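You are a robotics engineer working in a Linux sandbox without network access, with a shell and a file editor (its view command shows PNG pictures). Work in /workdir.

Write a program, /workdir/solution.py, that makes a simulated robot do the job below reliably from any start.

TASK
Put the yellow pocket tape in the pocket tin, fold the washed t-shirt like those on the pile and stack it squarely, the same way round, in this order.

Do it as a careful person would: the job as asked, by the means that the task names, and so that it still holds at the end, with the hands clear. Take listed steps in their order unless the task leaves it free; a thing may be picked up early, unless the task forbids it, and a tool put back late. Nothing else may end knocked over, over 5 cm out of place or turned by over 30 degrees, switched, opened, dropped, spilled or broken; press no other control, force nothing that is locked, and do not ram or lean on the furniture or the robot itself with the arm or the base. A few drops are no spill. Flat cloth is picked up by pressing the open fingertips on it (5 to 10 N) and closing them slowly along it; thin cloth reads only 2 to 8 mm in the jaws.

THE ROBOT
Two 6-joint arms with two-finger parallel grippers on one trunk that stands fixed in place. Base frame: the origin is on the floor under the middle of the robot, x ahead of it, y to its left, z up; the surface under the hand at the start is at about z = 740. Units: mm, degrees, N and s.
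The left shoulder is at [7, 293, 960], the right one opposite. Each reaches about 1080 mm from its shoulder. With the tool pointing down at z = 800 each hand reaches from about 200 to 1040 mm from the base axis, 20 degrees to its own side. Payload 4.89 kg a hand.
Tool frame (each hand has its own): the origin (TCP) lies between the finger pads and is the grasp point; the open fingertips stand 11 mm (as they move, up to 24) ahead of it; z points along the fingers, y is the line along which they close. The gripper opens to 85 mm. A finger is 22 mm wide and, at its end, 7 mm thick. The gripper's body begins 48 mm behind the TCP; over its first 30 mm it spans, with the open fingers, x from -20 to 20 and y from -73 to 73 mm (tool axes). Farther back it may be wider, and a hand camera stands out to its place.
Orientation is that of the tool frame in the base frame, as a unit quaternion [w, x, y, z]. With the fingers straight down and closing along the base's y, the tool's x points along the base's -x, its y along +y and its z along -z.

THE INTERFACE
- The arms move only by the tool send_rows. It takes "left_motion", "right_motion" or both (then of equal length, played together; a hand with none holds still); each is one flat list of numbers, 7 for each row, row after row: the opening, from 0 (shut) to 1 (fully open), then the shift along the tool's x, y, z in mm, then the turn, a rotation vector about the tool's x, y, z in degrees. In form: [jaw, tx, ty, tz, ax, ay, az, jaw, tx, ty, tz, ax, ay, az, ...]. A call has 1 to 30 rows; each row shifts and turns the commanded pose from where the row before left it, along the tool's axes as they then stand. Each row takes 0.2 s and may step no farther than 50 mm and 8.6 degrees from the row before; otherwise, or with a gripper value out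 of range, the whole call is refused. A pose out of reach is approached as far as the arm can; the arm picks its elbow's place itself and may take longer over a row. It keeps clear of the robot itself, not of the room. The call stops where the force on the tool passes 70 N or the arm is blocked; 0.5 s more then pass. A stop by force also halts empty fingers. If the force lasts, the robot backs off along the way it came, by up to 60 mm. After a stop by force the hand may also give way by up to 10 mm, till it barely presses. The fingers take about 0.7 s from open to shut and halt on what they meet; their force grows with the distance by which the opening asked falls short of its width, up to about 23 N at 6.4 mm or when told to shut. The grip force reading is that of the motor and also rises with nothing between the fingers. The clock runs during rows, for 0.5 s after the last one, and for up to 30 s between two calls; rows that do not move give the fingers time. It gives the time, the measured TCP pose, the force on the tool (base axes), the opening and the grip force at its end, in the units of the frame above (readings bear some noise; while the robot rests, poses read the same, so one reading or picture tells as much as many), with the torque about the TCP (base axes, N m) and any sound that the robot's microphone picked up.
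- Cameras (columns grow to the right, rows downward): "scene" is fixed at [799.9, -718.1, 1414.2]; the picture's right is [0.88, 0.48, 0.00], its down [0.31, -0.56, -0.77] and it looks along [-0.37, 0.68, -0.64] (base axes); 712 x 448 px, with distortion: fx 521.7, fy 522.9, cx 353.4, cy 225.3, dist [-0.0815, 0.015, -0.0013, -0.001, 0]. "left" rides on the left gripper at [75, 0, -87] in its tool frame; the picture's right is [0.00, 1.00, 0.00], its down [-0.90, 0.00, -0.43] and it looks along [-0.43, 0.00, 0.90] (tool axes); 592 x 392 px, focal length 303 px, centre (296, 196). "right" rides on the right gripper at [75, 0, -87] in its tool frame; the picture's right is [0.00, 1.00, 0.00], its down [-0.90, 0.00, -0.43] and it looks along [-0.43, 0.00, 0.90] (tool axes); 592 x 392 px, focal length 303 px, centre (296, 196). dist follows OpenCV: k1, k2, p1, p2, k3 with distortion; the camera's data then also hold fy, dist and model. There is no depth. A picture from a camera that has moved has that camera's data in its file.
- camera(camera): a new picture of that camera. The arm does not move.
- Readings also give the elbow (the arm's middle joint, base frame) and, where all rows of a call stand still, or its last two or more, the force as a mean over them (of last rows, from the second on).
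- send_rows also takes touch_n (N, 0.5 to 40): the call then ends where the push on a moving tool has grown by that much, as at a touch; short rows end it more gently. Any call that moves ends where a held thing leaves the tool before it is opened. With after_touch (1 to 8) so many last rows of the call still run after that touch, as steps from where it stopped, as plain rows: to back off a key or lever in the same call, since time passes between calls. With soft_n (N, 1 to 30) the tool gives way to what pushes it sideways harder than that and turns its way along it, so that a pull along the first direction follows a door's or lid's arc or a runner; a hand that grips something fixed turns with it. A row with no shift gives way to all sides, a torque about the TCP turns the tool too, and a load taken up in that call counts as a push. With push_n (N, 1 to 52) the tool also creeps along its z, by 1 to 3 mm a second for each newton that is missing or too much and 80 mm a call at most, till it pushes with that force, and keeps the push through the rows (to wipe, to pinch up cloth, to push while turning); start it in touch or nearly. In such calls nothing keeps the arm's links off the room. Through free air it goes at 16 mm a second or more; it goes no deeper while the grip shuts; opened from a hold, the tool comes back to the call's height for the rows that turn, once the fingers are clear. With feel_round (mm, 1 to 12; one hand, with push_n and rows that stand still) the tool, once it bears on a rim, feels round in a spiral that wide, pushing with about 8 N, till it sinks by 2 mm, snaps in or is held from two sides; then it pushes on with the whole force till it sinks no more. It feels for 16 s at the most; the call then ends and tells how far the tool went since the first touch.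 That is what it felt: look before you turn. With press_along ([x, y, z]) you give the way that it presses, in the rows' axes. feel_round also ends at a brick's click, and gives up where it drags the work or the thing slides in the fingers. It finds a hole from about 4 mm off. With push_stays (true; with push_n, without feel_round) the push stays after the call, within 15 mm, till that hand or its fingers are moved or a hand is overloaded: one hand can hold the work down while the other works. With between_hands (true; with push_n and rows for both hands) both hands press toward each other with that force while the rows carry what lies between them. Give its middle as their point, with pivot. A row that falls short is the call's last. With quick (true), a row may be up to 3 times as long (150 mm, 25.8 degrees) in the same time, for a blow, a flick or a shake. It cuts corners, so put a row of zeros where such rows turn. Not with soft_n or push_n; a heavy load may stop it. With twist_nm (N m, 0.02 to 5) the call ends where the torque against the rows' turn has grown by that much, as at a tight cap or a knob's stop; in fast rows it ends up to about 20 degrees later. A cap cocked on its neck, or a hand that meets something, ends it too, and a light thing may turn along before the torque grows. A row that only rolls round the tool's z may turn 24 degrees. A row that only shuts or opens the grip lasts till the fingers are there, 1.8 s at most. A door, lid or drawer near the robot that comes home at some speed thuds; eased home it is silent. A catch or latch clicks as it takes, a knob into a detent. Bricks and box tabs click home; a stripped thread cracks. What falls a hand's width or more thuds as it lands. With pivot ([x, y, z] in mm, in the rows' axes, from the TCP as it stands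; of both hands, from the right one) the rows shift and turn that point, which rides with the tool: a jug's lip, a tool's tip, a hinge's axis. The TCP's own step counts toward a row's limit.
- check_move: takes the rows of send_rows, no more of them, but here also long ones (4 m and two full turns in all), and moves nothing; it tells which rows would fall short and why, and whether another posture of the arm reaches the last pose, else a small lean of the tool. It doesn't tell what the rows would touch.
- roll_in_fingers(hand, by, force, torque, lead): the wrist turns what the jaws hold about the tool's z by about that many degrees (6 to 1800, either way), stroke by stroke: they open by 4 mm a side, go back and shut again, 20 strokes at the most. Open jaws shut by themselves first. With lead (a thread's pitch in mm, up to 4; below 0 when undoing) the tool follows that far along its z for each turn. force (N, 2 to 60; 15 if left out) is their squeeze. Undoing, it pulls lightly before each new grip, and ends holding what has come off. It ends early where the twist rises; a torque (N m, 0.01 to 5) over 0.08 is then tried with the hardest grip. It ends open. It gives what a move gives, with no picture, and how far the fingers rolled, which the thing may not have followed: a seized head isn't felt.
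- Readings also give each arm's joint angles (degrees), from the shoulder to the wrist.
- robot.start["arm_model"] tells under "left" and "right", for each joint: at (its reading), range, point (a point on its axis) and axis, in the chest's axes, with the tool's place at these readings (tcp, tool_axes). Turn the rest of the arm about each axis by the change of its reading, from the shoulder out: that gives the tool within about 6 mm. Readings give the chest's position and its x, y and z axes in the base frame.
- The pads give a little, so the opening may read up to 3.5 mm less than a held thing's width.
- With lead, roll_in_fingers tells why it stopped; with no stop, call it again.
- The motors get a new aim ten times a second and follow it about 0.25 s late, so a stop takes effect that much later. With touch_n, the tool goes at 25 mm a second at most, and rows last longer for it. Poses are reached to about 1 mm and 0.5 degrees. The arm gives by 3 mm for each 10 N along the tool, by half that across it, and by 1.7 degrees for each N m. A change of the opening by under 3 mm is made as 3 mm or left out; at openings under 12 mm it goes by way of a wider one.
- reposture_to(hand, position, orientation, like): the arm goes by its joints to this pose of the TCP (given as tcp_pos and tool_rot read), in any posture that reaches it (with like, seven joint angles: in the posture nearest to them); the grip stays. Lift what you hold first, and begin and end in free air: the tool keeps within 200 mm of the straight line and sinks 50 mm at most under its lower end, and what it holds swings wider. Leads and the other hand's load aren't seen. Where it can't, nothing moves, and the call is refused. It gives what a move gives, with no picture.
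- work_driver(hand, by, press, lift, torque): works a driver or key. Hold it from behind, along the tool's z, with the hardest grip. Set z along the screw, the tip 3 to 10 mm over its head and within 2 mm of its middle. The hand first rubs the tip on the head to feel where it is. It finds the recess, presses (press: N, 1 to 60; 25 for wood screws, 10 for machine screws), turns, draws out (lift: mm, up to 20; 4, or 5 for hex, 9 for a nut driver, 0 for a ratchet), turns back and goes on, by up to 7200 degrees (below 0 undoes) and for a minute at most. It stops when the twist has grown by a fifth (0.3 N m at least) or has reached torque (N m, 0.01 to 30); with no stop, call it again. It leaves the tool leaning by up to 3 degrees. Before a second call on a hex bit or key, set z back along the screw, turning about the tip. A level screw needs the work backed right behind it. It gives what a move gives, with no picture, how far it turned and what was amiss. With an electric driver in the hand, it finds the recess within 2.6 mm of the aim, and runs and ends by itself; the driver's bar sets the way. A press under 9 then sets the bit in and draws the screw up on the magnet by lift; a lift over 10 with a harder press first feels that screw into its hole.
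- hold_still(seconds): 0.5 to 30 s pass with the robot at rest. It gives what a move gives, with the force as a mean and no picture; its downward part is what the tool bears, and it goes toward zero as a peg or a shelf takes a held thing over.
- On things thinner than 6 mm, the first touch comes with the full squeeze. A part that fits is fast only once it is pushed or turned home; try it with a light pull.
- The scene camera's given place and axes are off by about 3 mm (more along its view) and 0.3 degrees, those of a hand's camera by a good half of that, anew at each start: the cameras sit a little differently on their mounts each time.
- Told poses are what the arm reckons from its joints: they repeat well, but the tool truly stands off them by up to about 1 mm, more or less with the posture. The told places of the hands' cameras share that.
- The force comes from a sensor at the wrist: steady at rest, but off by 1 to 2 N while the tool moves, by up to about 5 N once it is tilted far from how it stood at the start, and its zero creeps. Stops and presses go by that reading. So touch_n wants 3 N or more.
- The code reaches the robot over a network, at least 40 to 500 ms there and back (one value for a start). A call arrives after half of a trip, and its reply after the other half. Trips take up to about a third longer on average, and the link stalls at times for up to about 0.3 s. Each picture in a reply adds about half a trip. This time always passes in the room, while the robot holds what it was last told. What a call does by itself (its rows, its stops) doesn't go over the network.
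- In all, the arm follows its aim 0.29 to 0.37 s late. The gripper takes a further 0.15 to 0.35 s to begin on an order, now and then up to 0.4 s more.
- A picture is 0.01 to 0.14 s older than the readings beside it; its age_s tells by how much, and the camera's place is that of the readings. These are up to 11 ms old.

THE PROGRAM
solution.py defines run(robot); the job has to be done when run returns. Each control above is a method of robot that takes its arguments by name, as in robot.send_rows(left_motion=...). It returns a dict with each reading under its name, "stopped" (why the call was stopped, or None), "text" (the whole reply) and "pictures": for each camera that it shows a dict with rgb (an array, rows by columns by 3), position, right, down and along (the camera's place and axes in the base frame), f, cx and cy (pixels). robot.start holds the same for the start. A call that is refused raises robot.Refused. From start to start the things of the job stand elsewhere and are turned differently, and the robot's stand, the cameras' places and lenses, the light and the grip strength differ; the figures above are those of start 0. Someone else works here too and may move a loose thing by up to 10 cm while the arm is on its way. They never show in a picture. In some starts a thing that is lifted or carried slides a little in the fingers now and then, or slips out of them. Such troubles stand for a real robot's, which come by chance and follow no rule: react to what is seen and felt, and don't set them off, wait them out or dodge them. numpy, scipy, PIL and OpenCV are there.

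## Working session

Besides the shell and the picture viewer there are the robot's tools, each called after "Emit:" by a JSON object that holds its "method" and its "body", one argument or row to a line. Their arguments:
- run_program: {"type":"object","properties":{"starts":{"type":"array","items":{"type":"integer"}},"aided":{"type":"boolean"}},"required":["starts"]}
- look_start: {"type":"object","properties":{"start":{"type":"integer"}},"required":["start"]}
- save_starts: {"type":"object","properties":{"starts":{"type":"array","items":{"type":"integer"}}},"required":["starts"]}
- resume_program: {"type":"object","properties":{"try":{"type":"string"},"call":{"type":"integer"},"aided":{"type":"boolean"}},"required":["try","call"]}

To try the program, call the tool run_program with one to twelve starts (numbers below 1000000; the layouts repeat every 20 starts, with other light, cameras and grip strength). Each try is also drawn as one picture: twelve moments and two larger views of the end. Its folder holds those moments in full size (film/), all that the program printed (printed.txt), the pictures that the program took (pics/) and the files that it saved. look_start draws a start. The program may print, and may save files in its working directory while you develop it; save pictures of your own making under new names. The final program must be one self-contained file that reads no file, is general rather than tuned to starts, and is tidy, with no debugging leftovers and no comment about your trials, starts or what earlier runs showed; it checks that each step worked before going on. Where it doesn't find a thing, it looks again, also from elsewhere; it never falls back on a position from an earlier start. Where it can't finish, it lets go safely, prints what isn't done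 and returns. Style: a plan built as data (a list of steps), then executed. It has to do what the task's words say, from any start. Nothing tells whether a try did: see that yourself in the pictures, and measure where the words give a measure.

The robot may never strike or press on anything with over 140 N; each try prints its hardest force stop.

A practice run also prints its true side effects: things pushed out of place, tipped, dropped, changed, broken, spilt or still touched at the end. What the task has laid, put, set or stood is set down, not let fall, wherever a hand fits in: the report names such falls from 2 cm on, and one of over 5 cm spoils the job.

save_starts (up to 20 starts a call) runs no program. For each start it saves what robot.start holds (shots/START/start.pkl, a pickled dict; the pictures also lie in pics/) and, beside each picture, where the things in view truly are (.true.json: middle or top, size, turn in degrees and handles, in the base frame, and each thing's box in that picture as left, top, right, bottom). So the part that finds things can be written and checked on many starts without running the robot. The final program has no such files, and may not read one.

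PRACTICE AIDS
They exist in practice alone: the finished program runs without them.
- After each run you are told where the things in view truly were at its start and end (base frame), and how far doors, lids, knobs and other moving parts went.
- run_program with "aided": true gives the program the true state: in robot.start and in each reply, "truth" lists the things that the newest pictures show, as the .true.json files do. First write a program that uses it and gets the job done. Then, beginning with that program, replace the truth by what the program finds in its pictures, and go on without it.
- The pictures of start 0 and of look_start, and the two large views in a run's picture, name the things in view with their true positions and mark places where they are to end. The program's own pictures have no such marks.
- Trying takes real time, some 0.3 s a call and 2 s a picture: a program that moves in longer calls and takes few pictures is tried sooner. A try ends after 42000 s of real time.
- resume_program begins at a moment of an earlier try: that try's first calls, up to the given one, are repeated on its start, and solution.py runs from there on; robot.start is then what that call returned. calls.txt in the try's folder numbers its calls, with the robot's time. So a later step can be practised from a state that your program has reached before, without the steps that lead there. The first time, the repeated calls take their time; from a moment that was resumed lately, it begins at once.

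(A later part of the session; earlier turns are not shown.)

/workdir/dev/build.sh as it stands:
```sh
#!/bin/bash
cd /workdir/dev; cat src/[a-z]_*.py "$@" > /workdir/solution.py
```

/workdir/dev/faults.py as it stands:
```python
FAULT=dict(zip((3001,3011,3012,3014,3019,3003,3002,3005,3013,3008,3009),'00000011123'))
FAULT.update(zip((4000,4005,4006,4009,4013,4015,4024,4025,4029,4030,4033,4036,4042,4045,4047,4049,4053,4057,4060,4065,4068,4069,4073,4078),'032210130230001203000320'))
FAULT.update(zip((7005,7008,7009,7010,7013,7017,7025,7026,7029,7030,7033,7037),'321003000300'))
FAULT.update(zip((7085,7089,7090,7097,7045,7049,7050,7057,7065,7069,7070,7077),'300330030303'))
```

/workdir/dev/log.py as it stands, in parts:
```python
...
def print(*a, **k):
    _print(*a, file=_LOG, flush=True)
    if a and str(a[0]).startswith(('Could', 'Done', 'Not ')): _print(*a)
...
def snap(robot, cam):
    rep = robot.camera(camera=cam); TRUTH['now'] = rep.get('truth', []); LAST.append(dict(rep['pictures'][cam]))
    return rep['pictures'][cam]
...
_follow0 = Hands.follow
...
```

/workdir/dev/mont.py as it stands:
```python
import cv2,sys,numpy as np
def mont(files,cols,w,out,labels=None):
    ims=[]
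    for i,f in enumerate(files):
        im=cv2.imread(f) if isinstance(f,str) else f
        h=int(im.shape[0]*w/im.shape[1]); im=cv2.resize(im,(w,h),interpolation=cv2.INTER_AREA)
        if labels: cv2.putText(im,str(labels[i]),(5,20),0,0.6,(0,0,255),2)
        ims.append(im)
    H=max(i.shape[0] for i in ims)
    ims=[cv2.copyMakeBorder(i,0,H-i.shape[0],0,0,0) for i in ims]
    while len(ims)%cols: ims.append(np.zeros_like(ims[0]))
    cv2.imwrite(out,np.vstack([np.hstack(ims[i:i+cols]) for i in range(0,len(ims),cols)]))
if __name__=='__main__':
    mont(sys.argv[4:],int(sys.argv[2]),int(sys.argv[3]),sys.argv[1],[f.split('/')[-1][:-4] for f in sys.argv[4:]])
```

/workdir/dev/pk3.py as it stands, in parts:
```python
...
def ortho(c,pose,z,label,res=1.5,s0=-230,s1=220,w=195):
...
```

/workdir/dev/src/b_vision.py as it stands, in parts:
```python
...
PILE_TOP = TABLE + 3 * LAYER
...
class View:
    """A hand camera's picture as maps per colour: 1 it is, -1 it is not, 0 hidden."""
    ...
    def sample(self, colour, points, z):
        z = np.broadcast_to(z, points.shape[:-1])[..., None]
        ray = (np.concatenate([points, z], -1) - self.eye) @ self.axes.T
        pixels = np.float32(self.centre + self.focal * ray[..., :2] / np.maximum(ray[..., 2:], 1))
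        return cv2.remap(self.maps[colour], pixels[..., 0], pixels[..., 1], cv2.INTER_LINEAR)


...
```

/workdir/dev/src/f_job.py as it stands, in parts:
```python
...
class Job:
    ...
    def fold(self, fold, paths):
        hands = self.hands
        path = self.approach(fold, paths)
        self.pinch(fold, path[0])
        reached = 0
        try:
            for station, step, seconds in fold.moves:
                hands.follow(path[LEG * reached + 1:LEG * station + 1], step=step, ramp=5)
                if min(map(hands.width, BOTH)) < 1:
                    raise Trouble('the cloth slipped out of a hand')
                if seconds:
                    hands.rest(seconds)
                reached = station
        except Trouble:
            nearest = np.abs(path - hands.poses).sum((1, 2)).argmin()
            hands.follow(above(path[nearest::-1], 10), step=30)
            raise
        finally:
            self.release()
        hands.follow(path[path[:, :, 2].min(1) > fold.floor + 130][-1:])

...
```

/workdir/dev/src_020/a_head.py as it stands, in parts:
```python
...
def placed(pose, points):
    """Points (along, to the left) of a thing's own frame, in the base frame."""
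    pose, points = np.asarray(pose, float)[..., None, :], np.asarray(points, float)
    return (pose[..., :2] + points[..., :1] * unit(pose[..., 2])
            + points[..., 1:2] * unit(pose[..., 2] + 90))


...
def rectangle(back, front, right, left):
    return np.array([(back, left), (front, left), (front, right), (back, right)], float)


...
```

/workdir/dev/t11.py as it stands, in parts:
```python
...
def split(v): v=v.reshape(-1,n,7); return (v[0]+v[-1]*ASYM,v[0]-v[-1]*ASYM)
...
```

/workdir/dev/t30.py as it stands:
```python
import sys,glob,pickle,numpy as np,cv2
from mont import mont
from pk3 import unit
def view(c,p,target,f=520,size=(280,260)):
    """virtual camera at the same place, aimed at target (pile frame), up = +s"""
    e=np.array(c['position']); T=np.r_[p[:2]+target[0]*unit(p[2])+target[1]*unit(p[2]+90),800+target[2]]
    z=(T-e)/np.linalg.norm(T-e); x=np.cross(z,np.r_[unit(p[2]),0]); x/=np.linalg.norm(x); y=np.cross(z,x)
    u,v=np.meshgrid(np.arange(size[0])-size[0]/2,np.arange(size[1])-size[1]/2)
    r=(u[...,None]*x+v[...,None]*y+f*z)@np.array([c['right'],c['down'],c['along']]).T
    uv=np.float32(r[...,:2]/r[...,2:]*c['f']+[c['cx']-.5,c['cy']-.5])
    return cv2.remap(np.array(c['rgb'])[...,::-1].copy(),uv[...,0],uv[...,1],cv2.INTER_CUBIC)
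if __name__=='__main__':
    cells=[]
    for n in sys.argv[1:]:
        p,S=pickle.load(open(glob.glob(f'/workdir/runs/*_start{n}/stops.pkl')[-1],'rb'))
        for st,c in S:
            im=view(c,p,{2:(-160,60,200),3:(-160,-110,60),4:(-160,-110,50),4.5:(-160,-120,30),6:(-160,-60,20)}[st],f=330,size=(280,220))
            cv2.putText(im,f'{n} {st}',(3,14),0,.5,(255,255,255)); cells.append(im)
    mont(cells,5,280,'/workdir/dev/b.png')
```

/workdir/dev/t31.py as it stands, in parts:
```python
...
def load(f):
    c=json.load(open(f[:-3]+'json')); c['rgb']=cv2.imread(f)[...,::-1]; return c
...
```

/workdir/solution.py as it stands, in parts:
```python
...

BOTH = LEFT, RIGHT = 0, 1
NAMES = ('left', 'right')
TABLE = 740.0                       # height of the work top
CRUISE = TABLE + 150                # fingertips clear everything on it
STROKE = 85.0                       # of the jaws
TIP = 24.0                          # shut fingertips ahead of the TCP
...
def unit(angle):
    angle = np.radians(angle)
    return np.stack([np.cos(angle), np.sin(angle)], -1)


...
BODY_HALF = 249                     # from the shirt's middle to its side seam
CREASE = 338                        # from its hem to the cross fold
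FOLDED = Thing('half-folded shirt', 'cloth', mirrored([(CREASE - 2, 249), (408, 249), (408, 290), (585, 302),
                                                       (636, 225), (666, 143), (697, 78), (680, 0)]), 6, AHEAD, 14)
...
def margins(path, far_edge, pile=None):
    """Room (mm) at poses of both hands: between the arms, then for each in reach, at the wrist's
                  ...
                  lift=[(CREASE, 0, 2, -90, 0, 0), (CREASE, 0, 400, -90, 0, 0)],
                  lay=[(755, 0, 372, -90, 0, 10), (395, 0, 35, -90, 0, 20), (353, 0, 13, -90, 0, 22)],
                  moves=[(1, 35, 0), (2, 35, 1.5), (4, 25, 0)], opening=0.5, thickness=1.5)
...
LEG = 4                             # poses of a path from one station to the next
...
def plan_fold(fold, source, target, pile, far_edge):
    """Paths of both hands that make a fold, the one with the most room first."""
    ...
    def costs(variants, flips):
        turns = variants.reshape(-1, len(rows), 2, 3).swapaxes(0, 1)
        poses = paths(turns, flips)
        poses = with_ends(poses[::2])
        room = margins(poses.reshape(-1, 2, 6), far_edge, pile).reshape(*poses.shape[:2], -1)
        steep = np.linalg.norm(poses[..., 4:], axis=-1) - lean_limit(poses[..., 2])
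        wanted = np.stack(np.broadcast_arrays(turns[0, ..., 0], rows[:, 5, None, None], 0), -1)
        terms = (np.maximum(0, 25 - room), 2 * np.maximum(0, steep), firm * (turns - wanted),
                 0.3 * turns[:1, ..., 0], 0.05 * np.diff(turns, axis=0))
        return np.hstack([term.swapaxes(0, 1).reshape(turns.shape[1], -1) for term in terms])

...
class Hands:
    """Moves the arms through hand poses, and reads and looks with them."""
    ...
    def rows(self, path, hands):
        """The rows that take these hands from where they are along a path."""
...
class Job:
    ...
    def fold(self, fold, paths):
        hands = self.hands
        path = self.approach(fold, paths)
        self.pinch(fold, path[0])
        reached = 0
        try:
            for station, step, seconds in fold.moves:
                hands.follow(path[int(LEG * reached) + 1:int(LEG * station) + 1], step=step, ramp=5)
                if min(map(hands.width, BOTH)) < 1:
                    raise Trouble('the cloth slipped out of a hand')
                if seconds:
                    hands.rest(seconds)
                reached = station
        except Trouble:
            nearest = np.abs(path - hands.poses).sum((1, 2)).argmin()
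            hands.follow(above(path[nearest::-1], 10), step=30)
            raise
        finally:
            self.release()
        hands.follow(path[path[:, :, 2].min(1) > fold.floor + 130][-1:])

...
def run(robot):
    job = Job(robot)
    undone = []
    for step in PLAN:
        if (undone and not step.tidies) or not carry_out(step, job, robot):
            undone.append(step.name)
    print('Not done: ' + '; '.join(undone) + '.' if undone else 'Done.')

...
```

View /workdir/dev/b.png

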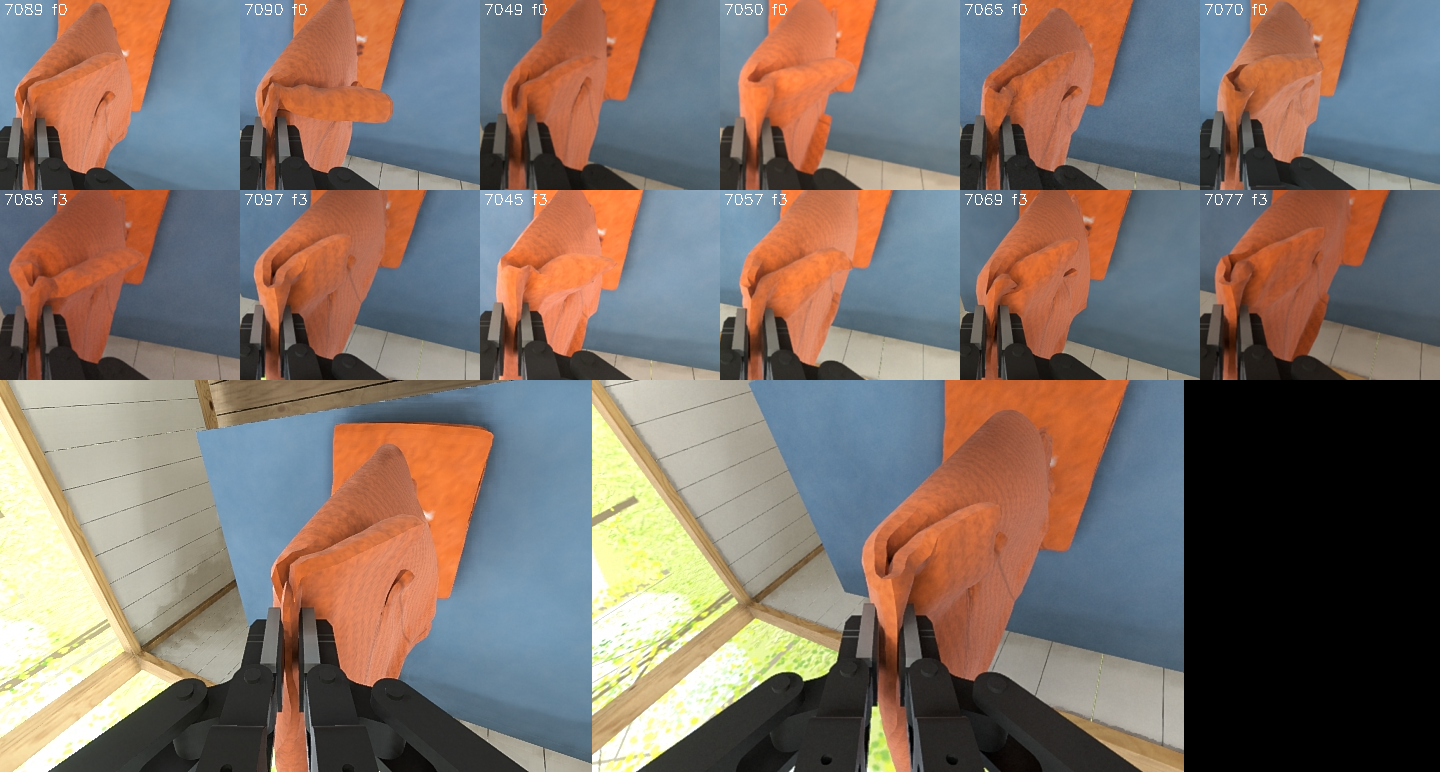

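```bash
cd /workdir/dev; cat > mkvar.py <<'E'
"""dev build with per-start parameters: python mkvar.py "LABELS" "dict of dicts" """
import sys,subprocess
subprocess.run(['./build.sh','log.py','x12.py']); s=open('../solution.py').read()
def rep(a,b):
    global s
    assert s.count(a)==1,a; s=s.replace(a,b)
rep("BOTH = LEFT, RIGHT = 0, 1\n",f"""BOTH = LEFT, RIGHT = 0, 1
import os
_L = {sys.argv[1]!r}; _L = _L[int(os.getcwd().split('start')[-1]) // 20 % len(_L)]
V = dict(dc=0, inset=30, pitch=0, later=0, lay=None, moves=None); V.update({sys.argv[2]}[_L])
""")
rep("CREASE = 338 ","CREASE = 338 + V['dc'] ")
rep("lay=[(755, 0, 372, -90, 0, 10), (395, 0, 35, -90, 0, 20), (353, 0, 13, -90, 0, 22)]","lay=[(755 + V['dc'], 0, 372, -90, 0, 10), (395 + V['dc'], 0, 35, -90, 0, 20), (353 + V['dc'], 0, 13, -90, 0, 22)]")
rep("path[LEG * reached + 1:LEG * station + 1]","path[int(LEG * reached) + 1:int(LEG * station) + 1]")
rep("wanted = np.stack(np.broadcast_arrays(turns[0, ..., 0], rows","side = np.array([fold.thing is FOLDED, 0]); wanted = np.stack(np.broadcast_arrays(turns[0, ..., 0] + V['later'] * side * (rows[:, 2] > fold.floor + 60)[:, None, None], rows")
rep("0.3 * turns[:1, ..., 0]","0.3 * (turns[:1, ..., 0] - V['pitch'] * side) * (1 + 2 * side * (V['pitch'] != 0))")
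open('../solution.py','w').write(s)
E
cat > x12.py <<'E'

LABEL = _L
_a = CREASE + V['inset']; _m = (_a + 628) / 2
SIDE_FOLDS = SIDE_FOLDS._replace(span=628 - _a, lift=[(_m, *r[1:]) for r in SIDE_FOLDS.lift], lay=[(r[0] + _m - 498 - V['dc'] / 3, *r[1:]) for r in V['lay'] or SIDE_FOLDS.lay],
                                 moves=V['moves'] or [(1, 40, 0), (2, 35, 1.5), (3, 20, 0.5), (4, 14, 0), (4.5, 20, 0), (6, 20, 0)])
print(LABEL, SIDE_FOLDS)
STOPS = []
def _follow(self, keys, **o):
    r = _follow0(self, keys, **o); f = sys._getframe(1)
    if f.f_code.co_name == 'fold' and f.f_locals['fold'].thing is FOLDED and f.f_locals.get('station', 0) >= 2:
        snap(self.robot, 'left'); STOPS.append((f.f_locals['station'], LAST[-1])); pickle.dump((f.f_locals['self'].pile, STOPS), open('stops.pkl', 'wb'))
    return r
Hands.follow = _follow
E
python mkvar.py PCI "dict(P=dict(pitch=22, later=-30), C=dict(dc=-11), I=dict(inset=14))"
for n in 7100 7120 7140; do mkdir -p /tmp/start$n; (cd /tmp/start$n; OMP_NUM_THREADS=1 python - <<'E'
import sys; exec(open('/workdir/solution.py').read())
sh=np.array([555,406,-88.]); pile=np.array([586,-462,-12.])
P=plan_fold(SIDE_FOLDS,sh,pile,pile,1095)[0]
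_print(LABEL,SIDE_FOLDS.span,SIDE_FOLDS.lift,SIDE_FOLDS.lay[0],margins(P,1095,pile).min().round(),[ (round(P[LEG*k,0,4:]@unit((sh if k<2 else pile)[2])),round(P[LEG*k,0,4:]@unit((sh if k<2 else pile)[2]+90))) for k in range(7)])
E
) ; done; python -c "
for l in (5,9,10,17): print([(n,'PCI'[n//20%3]) for n in range(7100+l,7160,20)])"
```

```text
C 271 [(492.5, 132, 4, 0, 0, 0), (492.5, 32, 503, 0, 0, 0)] (-20.833333333333332, 80, 503, 0, 0, 0) 17.0 [(1, 0), (1, -5), (19, -31), (23, -49), (13, -34), (1, -1), (1, 0)]
I 276 [(490.0, 132, 4, 0, 0, 0), (490.0, 32, 503, 0, 0, 0)] (-27.0, 80, 503, 0, 0, 0) 23.0 [(1, 0), (6, -2), (9, -37), (17, -50), (16, -31), (1, 0), (0, 0)]
P 260 [(498.0, 132, 4, 0, 0, 0), (498.0, 32, 503, 0, 0, 0)] (-19.0, 80, 503, 0, 0, 0) 23.0 [(22, 0), (12, -12), (19, -31), (29, -47), (24, -29), (22, -1), (22, 0)]
[(7105, 'C'), (7125, 'I'), (7145, 'P')]
[(7109, 'C'), (7129, 'I'), (7149, 'P')]
[(7110, 'C'), (7130, 'I'), (7150, 'P')]
[(7117, 'C'), (7137, 'I'), (7157, 'P')]
```

Emit:
{"method": "run_program", "body": {
  "starts": [7105,7125,7145,7109,7129,7149,7110,7130,7150,7117,7137,7157]
}}

```text
start 7105: the program ran to its end; ended at 230 s after 88 calls; force stops 0; side effects: none; picture: runs/033_start7105/film.png
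truly, at the start (base frame, mm): yellow pocket tape middle [292.0, 149.0, 753.0], turned 56.0 degrees; pocket tin top [521.0, 225.0, 743.0], turned -98.0 degrees; washed orange crew t-shirt middle [605.0, -190.0, 742.0], its own corners (two of the hem, then the upper outer ends) [[238.0, 59.0, 742.0], [238.0, -439.0, 742.0], [787.0, -552.0, 741.0], [787.0, 172.0, 741.0]], the middle of its top edge [918.0, -190.0, 742.0], 100% lying open; pocket tin middle [521.0, 225.0, 754.0], turned -8.0 degrees
truly, at the end (base frame, mm): yellow pocket tape middle [520.0, 226.0, 757.0], turned -7.0 degrees; pocket tin top [521.0, 225.0, 743.0], turned -98.0 degrees; washed orange crew t-shirt middle [461.0, -743.0, 810.0], its own corners (two of the hem, then the upper outer ends) [[599.0, -740.0, 800.0], [590.0, -802.0, 800.0], [527.0, -693.0, 800.0], [507.0, -818.0, 817.0]], the middle of its top edge [644.0, -786.0, 800.0], 29% lying open; folded orange crew t-shirt middle [482.0, -738.0, 789.0], turned -105.0 degrees; folded orange crew t-shirt middle [488.0, -745.0, 769.0], turned -104.0 degrees; folded orange crew t-shirt middle [493.0, -745.0, 749.0], turned -105.0 degrees; pocket tin middle [521.0, 225.0, 754.0], turned -8.0 degrees
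Done.

start 7125: the program ran to its end; ended at 233 s after 88 calls; force stops 0; side effects: none; picture: runs/033_start7125/film.png
truly, at the start (base frame, mm): yellow pocket tape middle [292.0, 149.0, 753.0], turned 56.0 degrees; pocket tin top [521.0, 225.0, 743.0], turned -98.0 degrees; washed orange crew t-shirt middle [605.0, -190.0, 742.0], its own corners (two of the hem, then the upper outer ends) [[238.0, 59.0, 742.0], [238.0, -439.0, 742.0], [788.0, -552.0, 741.0], [787.0, 172.0, 741.0]], the middle of its top edge [919.0, -190.0, 742.0], 100% lying open; pocket tin middle [521.0, 225.0, 754.0], turned -8.0 degrees
truly, at the end (base frame, mm): yellow pocket tape middle [525.0, 227.0, 757.0], turned -8.0 degrees; pocket tin top [521.0, 225.0, 743.0], turned -98.0 degrees; washed orange crew t-shirt middle [471.0, -741.0, 813.0], its own corners (two of the hem, then the upper outer ends) [[628.0, -745.0, 800.0], [606.0, -805.0, 800.0], [526.0, -703.0, 800.0], [539.0, -778.0, 815.0]], the middle of its top edge [646.0, -775.0, 800.0], 27% lying open; folded orange crew t-shirt middle [484.0, -738.0, 789.0], turned -103.0 degrees; folded orange crew t-shirt middle [491.0, -745.0, 769.0], turned -102.0 degrees; folded orange crew t-shirt middle [495.0, -746.0, 749.0], turned -104.0 degrees; pocket tin middle [521.0, 225.0, 754.0], turned -8.0 degrees
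Done.

start 7145: the program ran to its end; ended at 241 s after 88 calls; force stops 0; side effects: none; picture: runs/033_start7145/film.png
truly, at the start (base frame, mm): yellow pocket tape middle [292.0, 149.0, 753.0], turned 56.0 degrees; pocket tin top [521.0, 225.0, 743.0], turned -98.0 degrees; washed orange crew t-shirt middle [605.0, -190.0, 742.0], its own corners (two of the hem, then the upper outer ends) [[238.0, 59.0, 742.0], [238.0, -439.0, 742.0], [787.0, -552.0, 741.0], [787.0, 172.0, 741.0]], the middle of its top edge [918.0, -190.0, 742.0], 100% lying open; pocket tin middle [521.0, 225.0, 754.0], turned -8.0 degrees
truly, at the end (base frame, mm): yellow pocket tape middle [522.0, 227.0, 757.0], turned -8.0 degrees; pocket tin top [521.0, 225.0, 743.0], turned -98.0 degrees; washed orange crew t-shirt middle [475.0, -740.0, 812.0], its own corners (two of the hem, then the upper outer ends) [[628.0, -746.0, 800.0], [615.0, -816.0, 800.0], [531.0, -704.0, 800.0], [527.0, -767.0, 818.0]], the middle of its top edge [650.0, -767.0, 800.0], 28% lying open; folded orange crew t-shirt middle [488.0, -738.0, 789.0], turned -105.0 degrees; folded orange crew t-shirt middle [495.0, -745.0, 769.0], turned -103.0 degrees; folded orange crew t-shirt middle [499.0, -746.0, 749.0], turned -105.0 degrees; pocket tin middle [521.0, 225.0, 754.0], turned -8.0 degrees
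Done.

start 7109: the program ran to its end; ended at 253 s after 93 calls; force stops 0; side effects: none; picture: runs/033_start7109/film.png
truly, at the start (base frame, mm): yellow pocket tape middle [428.0, 325.0, 753.0], turned -164.0 degrees; pocket tin top [513.0, 186.0, 743.0], turned -107.0 degrees; washed orange crew t-shirt middle [705.0, -140.0, 742.0], its own corners (two of the hem, then the upper outer ends) [[338.0, 109.0, 742.0], [338.0, -389.0, 742.0], [887.0, -502.0, 741.0], [887.0, 222.0, 741.0]], the middle of its top edge [1018.0, -140.0, 742.0], 100% lying open; pocket tin middle [513.0, 186.0, 754.0], turned -17.0 degrees
truly, at the end (base frame, mm): yellow pocket tape middle [513.0, 186.0, 757.0], turned -108.0 degrees; pocket tin top [513.0, 186.0, 743.0], turned -107.0 degrees; washed orange crew t-shirt middle [541.0, -663.0, 811.0], its own corners (two of the hem, then the upper outer ends) [[658.0, -641.0, 801.0], [669.0, -733.0, 800.0], [592.0, -666.0, 800.0], [603.0, -707.0, 807.0]], the middle of its top edge [731.0, -667.0, 800.0], 30% lying open; folded orange crew t-shirt middle [558.0, -667.0, 789.0], turned -98.0 degrees; folded orange crew t-shirt middle [568.0, -679.0, 769.0], turned -96.0 degrees; folded orange crew t-shirt middle [572.0, -681.0, 749.0], turned -98.0 degrees; pocket tin middle [513.0, 186.0, 754.0], turned -17.0 degrees
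Done.

start 7129: the program ran to its end; ended at 216 s after 88 calls; force stops 0; side effects: none; picture: runs/033_start7129/film.png
truly, at the start (base frame, mm): yellow pocket tape middle [428.0, 325.0, 753.0], turned -164.0 degrees; pocket tin top [513.0, 186.0, 743.0], turned -107.0 degrees; washed orange crew t-shirt middle [705.0, -140.0, 742.0], its own corners (two of the hem, then the upper outer ends) [[338.0, 109.0, 742.0], [338.0, -389.0, 742.0], [887.0, -502.0, 741.0], [887.0, 222.0, 741.0]], the middle of its top edge [1018.0, -140.0, 742.0], 100% lying open; pocket tin middle [513.0, 186.0, 754.0], turned -17.0 degrees
truly, at the end (base frame, mm): yellow pocket tape middle [512.0, 186.0, 757.0], turned -107.0 degrees; pocket tin top [513.0, 186.0, 743.0], turned -107.0 degrees; washed orange crew t-shirt middle [547.0, -678.0, 811.0], its own corners (two of the hem, then the upper outer ends) [[697.0, -653.0, 800.0], [691.0, -727.0, 800.0], [594.0, -625.0, 800.0], [608.0, -733.0, 808.0]], the middle of its top edge [726.0, -694.0, 800.0], 28% lying open; folded orange crew t-shirt middle [559.0, -670.0, 789.0], turned -98.0 degrees; folded orange crew t-shirt middle [568.0, -684.0, 769.0], turned -97.0 degrees; folded orange crew t-shirt middle [573.0, -683.0, 749.0], turned -99.0 degrees; pocket tin middle [513.0, 186.0, 754.0], turned -17.0 degrees
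Done.

start 7149: the program ran to its end; ended at 217 s after 88 calls; force stops 0; side effects: none; picture: runs/033_start7149/film.png
truly, at the start (base frame, mm): yellow pocket tape middle [428.0, 325.0, 753.0], turned -164.0 degrees; pocket tin top [513.0, 186.0, 743.0], turned -107.0 degrees; washed orange crew t-shirt middle [705.0, -140.0, 742.0], its own corners (two of the hem, then the upper outer ends) [[338.0, 109.0, 742.0], [338.0, -389.0, 742.0], [887.0, -502.0, 741.0], [887.0, 222.0, 741.0]], the middle of its top edge [1018.0, -140.0, 742.0], 100% lying open; pocket tin middle [513.0, 186.0, 754.0], turned -17.0 degrees
truly, at the end (base frame, mm): yellow pocket tape middle [513.0, 185.0, 757.0], turned -107.0 degrees; pocket tin top [513.0, 186.0, 743.0], turned -107.0 degrees; washed orange crew t-shirt middle [548.0, -674.0, 811.0], its own corners (two of the hem, then the upper outer ends) [[697.0, -653.0, 800.0], [699.0, -728.0, 800.0], [606.0, -621.0, 800.0], [602.0, -729.0, 809.0]], the middle of its top edge [725.0, -693.0, 800.0], 28% lying open; folded orange crew t-shirt middle [557.0, -667.0, 789.0], turned -97.0 degrees; folded orange crew t-shirt middle [567.0, -678.0, 769.0], turned -96.0 degrees; folded orange crew t-shirt middle [572.0, -682.0, 749.0], turned -98.0 degrees; pocket tin middle [513.0, 186.0, 754.0], turned -17.0 degrees
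Done.

start 7110: the program ran to its end; ended at 224 s after 88 calls; force stops 0; side effects: none; picture: runs/033_start7110/film.png
truly, at the start (base frame, mm): yellow pocket tape middle [383.0, 127.0, 753.0], turned -124.0 degrees; pocket tin top [539.0, 259.0, 743.0], turned -118.0 degrees; washed orange crew t-shirt middle [655.0, -240.0, 742.0], its own corners (two of the hem, then the upper outer ends) [[288.0, 9.0, 742.0], [288.0, -489.0, 742.0], [838.0, -602.0, 741.0], [837.0, 122.0, 741.0]], the middle of its top edge [969.0, -240.0, 742.0], 100% lying open; pocket tin middle [539.0, 259.0, 754.0], turned -28.0 degrees
truly, at the end (base frame, mm): yellow pocket tape middle [537.0, 259.0, 757.0], turned 152.0 degrees; pocket tin top [539.0, 259.0, 743.0], turned -118.0 degrees; washed orange crew t-shirt middle [533.0, -808.0, 812.0], its own corners (two of the hem, then the upper outer ends) [[670.0, -798.0, 800.0], [669.0, -872.0, 800.0], [599.0, -763.0, 800.0], [583.0, -873.0, 808.0]], the middle of its top edge [718.0, -821.0, 800.0], 28% lying open; folded orange crew t-shirt middle [544.0, -804.0, 789.0], turned -100.0 degrees; folded orange crew t-shirt middle [552.0, -815.0, 769.0], turned -99.0 degrees; pocket tin middle [539.0, 259.0, 754.0], turned -28.0 degrees
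Done.

start 7130: the program ran to its end; ended at 243 s after 93 calls; force stops 0; side effects: none; picture: runs/033_start7130/film.png
truly, at the start (base frame, mm): yellow pocket tape middle [383.0, 127.0, 753.0], turned -124.0 degrees; pocket tin top [539.0, 259.0, 743.0], turned -118.0 degrees; washed orange crew t-shirt middle [655.0, -240.0, 742.0], its own corners (two of the hem, then the upper outer ends) [[288.0, 9.0, 742.0], [288.0, -489.0, 742.0], [838.0, -602.0, 741.0], [837.0, 122.0, 741.0]], the middle of its top edge [969.0, -240.0, 742.0], 100% lying open; pocket tin middle [539.0, 259.0, 754.0], turned -28.0 degrees
truly, at the end (base frame, mm): yellow pocket tape middle [541.0, 259.0, 757.0], turned 152.0 degrees; pocket tin top [539.0, 259.0, 743.0], turned -118.0 degrees; washed orange crew t-shirt middle [539.0, -801.0, 811.0], its own corners (two of the hem, then the upper outer ends) [[696.0, -774.0, 800.0], [683.0, -898.0, 800.0], [579.0, -792.0, 800.0], [582.0, -860.0, 807.0]], the middle of its top edge [716.0, -815.0, 800.0], 29% lying open; folded orange crew t-shirt middle [546.0, -804.0, 789.0], turned -100.0 degrees; pocket tin middle [539.0, 259.0, 754.0], turned -28.0 degrees; folded orange crew t-shirt middle [554.0, -816.0, 769.0], turned -99.0 degrees; folded orange crew t-shirt middle [559.0, -815.0, 749.0], turned -101.0 degrees
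Done.

start 7150: the program ran to its end; ended at 224 s after 88 calls; force stops 0; side effects: none; picture: runs/033_start7150/film.png
truly, at the start (base frame, mm): yellow pocket tape middle [383.0, 127.0, 753.0], turned -124.0 degrees; pocket tin top [539.0, 259.0, 743.0], turned -118.0 degrees; washed orange crew t-shirt middle [655.0, -240.0, 742.0], its own corners (two of the hem, then the upper outer ends) [[288.0, 9.0, 742.0], [288.0, -489.0, 742.0], [838.0, -602.0, 741.0], [837.0, 122.0, 741.0]], the middle of its top edge [969.0, -240.0, 742.0], 100% lying open; pocket tin middle [539.0, 259.0, 754.0], turned -28.0 degrees
truly, at the end (base frame, mm): yellow pocket tape middle [541.0, 263.0, 757.0], turned 152.0 degrees; pocket tin top [539.0, 259.0, 743.0], turned -118.0 degrees; washed orange crew t-shirt middle [530.0, -811.0, 812.0], its own corners (two of the hem, then the upper outer ends) [[676.0, -797.0, 800.0], [661.0, -872.0, 800.0], [593.0, -761.0, 800.0], [582.0, -871.0, 821.0]], the middle of its top edge [706.0, -837.0, 800.0], 28% lying open; folded orange crew t-shirt middle [545.0, -802.0, 789.0], turned -101.0 degrees; folded orange crew t-shirt middle [553.0, -812.0, 769.0], turned -100.0 degrees; pocket tin middle [539.0, 259.0, 754.0], turned -28.0 degrees; folded orange crew t-shirt middle [558.0, -813.0, 749.0], turned -101.0 degrees
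Done.

start 7117: the program ran to its end; ended at 249 s after 88 calls; force stops 0; side effects: none; picture: runs/033_start7117/film.png
truly, at the start (base frame, mm): yellow pocket tape middle [382.0, 8.0, 753.0], turned 95.0 degrees; pocket tin top [550.0, 147.0, 743.0], turned -81.0 degrees; washed orange crew t-shirt middle [705.0, -340.0, 742.0], its own corners (two of the hem, then the upper outer ends) [[338.0, -91.0, 742.0], [338.0, -589.0, 742.0], [887.0, -702.0, 741.0], [887.0, 22.0, 741.0]], the middle of its top edge [1018.0, -340.0, 742.0], 100% lying open; pocket tin middle [550.0, 147.0, 754.0], turned 9.0 degrees
truly, at the end (base frame, mm): washed orange crew t-shirt middle [632.0, -915.0, 811.0], its own corners (two of the hem, then the upper outer ends) [[770.0, -924.0, 800.0], [753.0, -976.0, 800.0], [699.0, -865.0, 800.0], [685.0, -984.0, 824.0]], the middle of its top edge [813.0, -963.0, 800.0], 29% lying open; folded orange crew t-shirt middle [646.0, -915.0, 789.0], turned -106.0 degrees; folded orange crew t-shirt middle [652.0, -920.0, 769.0], turned -105.0 degrees; folded orange crew t-shirt middle [656.0, -918.0, 749.0], turned -106.0 degrees
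Done.

start 7137: the program ran to its end; ended at 227 s after 93 calls; force stops 0; side effects: none; picture: runs/033_start7137/film.png
truly, at the start (base frame, mm): yellow pocket tape middle [382.0, 8.0, 753.0], turned 95.0 degrees; pocket tin top [550.0, 147.0, 743.0], turned -81.0 degrees; washed orange crew t-shirt middle [705.0, -340.0, 742.0], its own corners (two of the hem, then the upper outer ends) [[338.0, -91.0, 742.0], [338.0, -589.0, 742.0], [887.0, -702.0, 741.0], [887.0, 22.0, 741.0]], the middle of its top edge [1018.0, -340.0, 742.0], 100% lying open; pocket tin middle [550.0, 147.0, 754.0], turned 9.0 degrees
truly, at the end (base frame, mm): yellow pocket tape middle [551.0, 146.0, 757.0], turned 8.0 degrees; pocket tin top [550.0, 147.0, 743.0], turned -81.0 degrees; washed orange crew t-shirt middle [635.0, -916.0, 812.0], its own corners (two of the hem, then the upper outer ends) [[796.0, -900.0, 800.0], [769.0, -1006.0, 800.0], [666.0, -912.0, 800.0], [681.0, -966.0, 817.0]], the middle of its top edge [811.0, -937.0, 800.0], 29% lying open; pocket tin middle [550.0, 147.0, 754.0], turned 9.0 degrees; folded orange crew t-shirt middle [644.0, -918.0, 789.0], turned -104.0 degrees; folded orange crew t-shirt middle [650.0, -927.0, 769.0], turned -103.0 degrees; folded orange crew t-shirt middle [656.0, -927.0, 749.0], turned -104.0 degrees
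Done.

start 7157: the program ran to its end; ended at 243 s after 88 calls; force stops 0; side effects: none; picture: runs/033_start7157/film.png
truly, at the start (base frame, mm): yellow pocket tape middle [382.0, 9.0, 753.0], turned 95.0 degrees; pocket tin top [550.0, 147.0, 743.0], turned -81.0 degrees; washed orange crew t-shirt middle [705.0, -340.0, 742.0], its own corners (two of the hem, then the upper outer ends) [[338.0, -91.0, 742.0], [338.0, -589.0, 742.0], [888.0, -702.0, 741.0], [887.0, 22.0, 741.0]], the middle of its top edge [1019.0, -340.0, 742.0], 100% lying open; pocket tin middle [550.0, 147.0, 754.0], turned 9.0 degrees
truly, at the end (base frame, mm): yellow pocket tape middle [550.0, 148.0, 757.0], turned 8.0 degrees; pocket tin top [550.0, 147.0, 743.0], turned -81.0 degrees; washed orange crew t-shirt middle [643.0, -917.0, 812.0], its own corners (two of the hem, then the upper outer ends) [[785.0, -910.0, 800.0], [796.0, -987.0, 800.0], [707.0, -882.0, 800.0], [684.0, -980.0, 812.0]], the middle of its top edge [816.0, -944.0, 801.0], 27% lying open; pocket tin middle [550.0, 147.0, 754.0], turned 9.0 degrees; folded orange crew t-shirt middle [643.0, -919.0, 789.0], turned -104.0 degrees; folded orange crew t-shirt middle [650.0, -927.0, 769.0], turned -103.0 degrees; folded orange crew t-shirt middle [656.0, -927.0, 749.0], turned -104.0 degrees
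Done.
```

```bash
cd /workdir/dev; cat > pk5.py <<'E'
"""packet from above + hanging crease + corner at the turn, sorted by label"""
import sys,glob,pickle,numpy as np,cv2
from mont import mont
from pk3 import ortho
from t30 import view
cells=[]
F=sum((glob.glob(f'/workdir/runs/{r}*/stack.pkl') for r in sys.argv[1:]),[])
for lab,n,f,d in sorted((d['label'],int(f.split('start')[-1].split('/')[0]),f,d) for f in F for d in [pickle.load(open(f,'rb'))]):
    a=ortho(d['top'],d['pose'],812,f"{n} L{n%20} {lab}",res=1.8,s0=-205,s1=200,w=180); p,S=pickle.load(open(f[:-9]+'stops.pkl','rb')); S=dict(S[::-1])
    cells.append(np.vstack([a,view(S[2],p,(-150,60,200),f=330,size=(200,110)),view(S[4],p,(-150,-110,50),f=270,size=(200,110))]))
mont(cells,6,200,'/workdir/dev/a.png')
E
OMP_NUM_THREADS=1 python pk5.py 033
```

```text
(no output)
```

View /workdir/dev/a.png

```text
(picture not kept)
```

```bash
cd /workdir/dev; cat >> faults.py <<'E'
FAULT.update(zip((7105,7109,7110,7117,7125,7129,7130,7137,7145,7149,7150,7157),'003003231320'))
E
cat > t33.py <<'E'
import sys,glob,pickle,numpy as np,cv2
from mont import mont
from pk3 import unit
from faults import FAULT
st=float(sys.argv[1]); cells=[]
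for f in sorted(glob.glob('/workdir/runs/03[23]*/stops.pkl'),key=lambda f:FAULT[int(f.split('start')[-1][:4])]):
    n=int(f.split('start')[-1][:4]); p,S=pickle.load(open(f,'rb')); c=dict(S[::-1])[st]
    s,t=np.meshgrid(np.arange(-40,-220,-1.5),np.arange(-30,-300,-1.5),indexing='ij')
    P=p[:2]+s[...,None]*unit(p[2])+t[...,None]*unit(p[2]+90)
    r=(np.concatenate([P,np.full(s.shape+(1,),805)],-1)-c['position'])@np.array([c['right'],c['down'],c['along']]).T
    uv=np.float32(r[...,:2]/r[...,2:]*c['f']+[c['cx']-.5,c['cy']-.5]); im=cv2.remap(np.array(c['rgb'])[...,::-1].copy(),uv[...,0],uv[...,1],cv2.INTER_CUBIC)
    cv2.rectangle(im,(-5,-5),(round(113/1.5),round(146/1.5)),(0,255,0),1); cv2.putText(im,f'{n} f{FAULT[n]}',(3,114),0,.45,(255,255,255)); cells.append(im)
mont(cells,8,180,sys.argv[2])
E
python t33.py 4 a.png; python t33.py 4.5 b.png; python -c "
import cv2,numpy as np
cv2.imwrite('a.png',np.vstack([cv2.imread('a.png'),cv2.imread('b.png')]))"
```

```text
(no output)
```

View /workdir/dev/a.png

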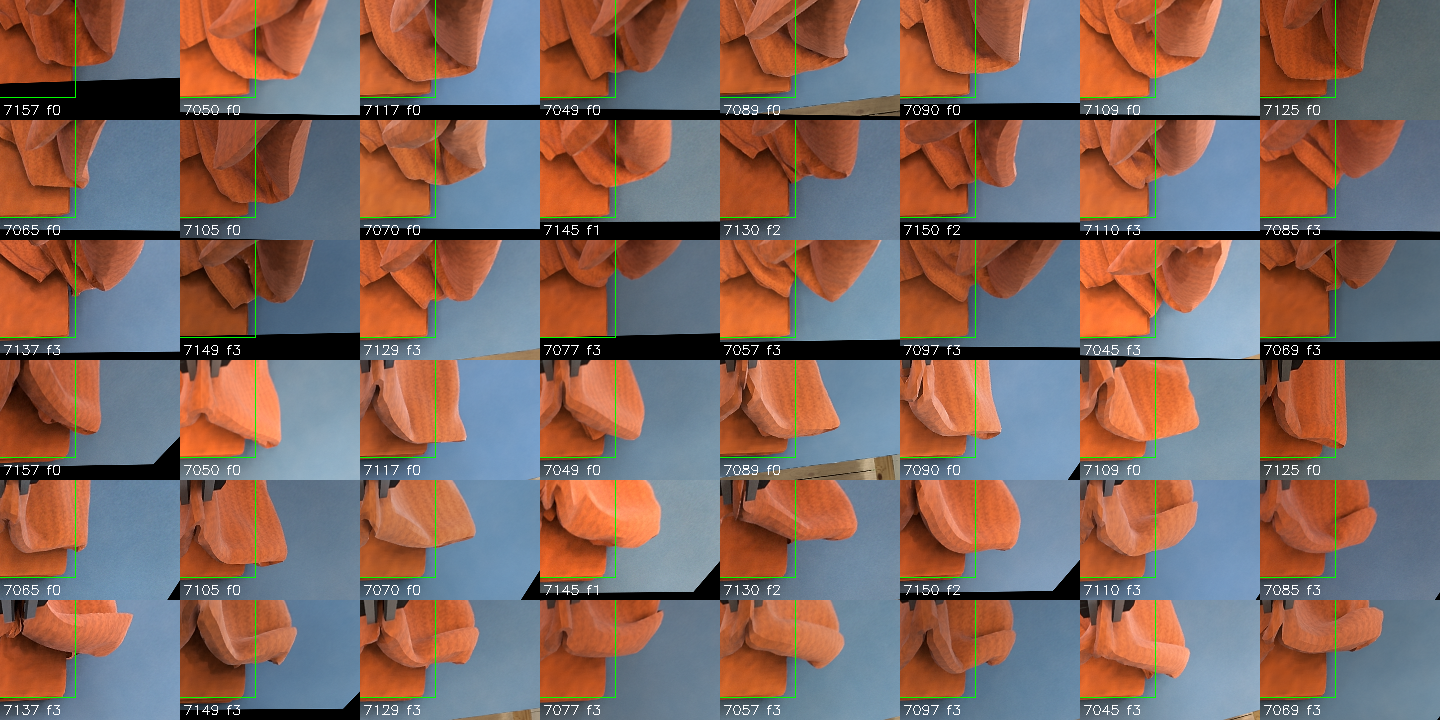

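```bash
cd /workdir/dev; cat > t34.py <<'E'
import sys,glob,pickle
exec(''.join(open(f'/workdir/dev/src/{f}.py').read() for f in ('a_head','b_vision')))
from faults import FAULT
def bare(view,pile,t0,t1):
    grid=np.stack(np.meshgrid(np.arange(-186,-40.),np.arange(t0,t1,2.),indexing='ij'),-1)
    return (view.sample('top',placed(pile,grid),PILE_TOP+5)>.5).any(1).nonzero()[0].max(initial=0)
if __name__=='__main__':
  for f in sorted(glob.glob('/workdir/runs/03[23]*/stops.pkl'),key=lambda f:FAULT[int(f.split('start')[-1][:4])]):
    n=int(f.split('start')[-1][:4]); p,S=pickle.load(open(f,'rb')); S=dict(S[::-1]); lab=pickle.load(open(f[:-9]+'stack.pkl','rb'))['label']
    print(n,lab,FAULT[n],[[int(bare(v,p,*w)) for w in ((-150,-120),(-160,-120),(-175,-120))] for v in (View(S[4]),View(S[4.5]))])
E
OMP_NUM_THREADS=1 python t34.py
```

```text
7157 P 0 [[46, 46, 48], [39, 39, 38]]
7050 U 0 [[27, 27, 26], [26, 26, 145]]
7117 C 0 [[27, 29, 30], [21, 22, 23]]
7049 U 0 [[36, 40, 40], [33, 33, 145]]
7089 T 0 [[35, 39, 40], [30, 31, 33]]
7090 T 0 [[35, 36, 38], [32, 32, 145]]
7109 C 0 [[30, 34, 40], [28, 29, 34]]
7125 I 0 [[27, 29, 34], [17, 145, 145]]
7065 W 0 [[44, 47, 111], [42, 49, 145]]
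7105 C 0 [[22, 22, 22], [20, 144, 145]]
7070 W 0 [[48, 48, 52], [45, 48, 145]]
7145 P 1 [[47, 50, 54], [46, 46, 46]]
7130 I 2 [[55, 61, 62], [55, 55, 56]]
7150 P 2 [[55, 55, 55], [38, 41, 41]]
7110 C 3 [[59, 63, 63], [40, 43, 50]]
7085 T 3 [[55, 63, 63], [42, 44, 48]]
7137 I 3 [[64, 71, 73], [64, 65, 65]]
7149 P 3 [[61, 61, 61], [51, 54, 54]]
7129 I 3 [[55, 58, 58], [51, 52, 52]]
7077 W 3 [[100, 100, 101], [61, 62, 67]]
7057 U 3 [[88, 88, 89], [60, 60, 59]]
7097 T 3 [[79, 79, 79], [48, 51, 51]]
7045 U 3 [[45, 54, 54], [36, 36, 145]]
7069 W 3 [[74, 82, 82], [68, 69, 70]]
```

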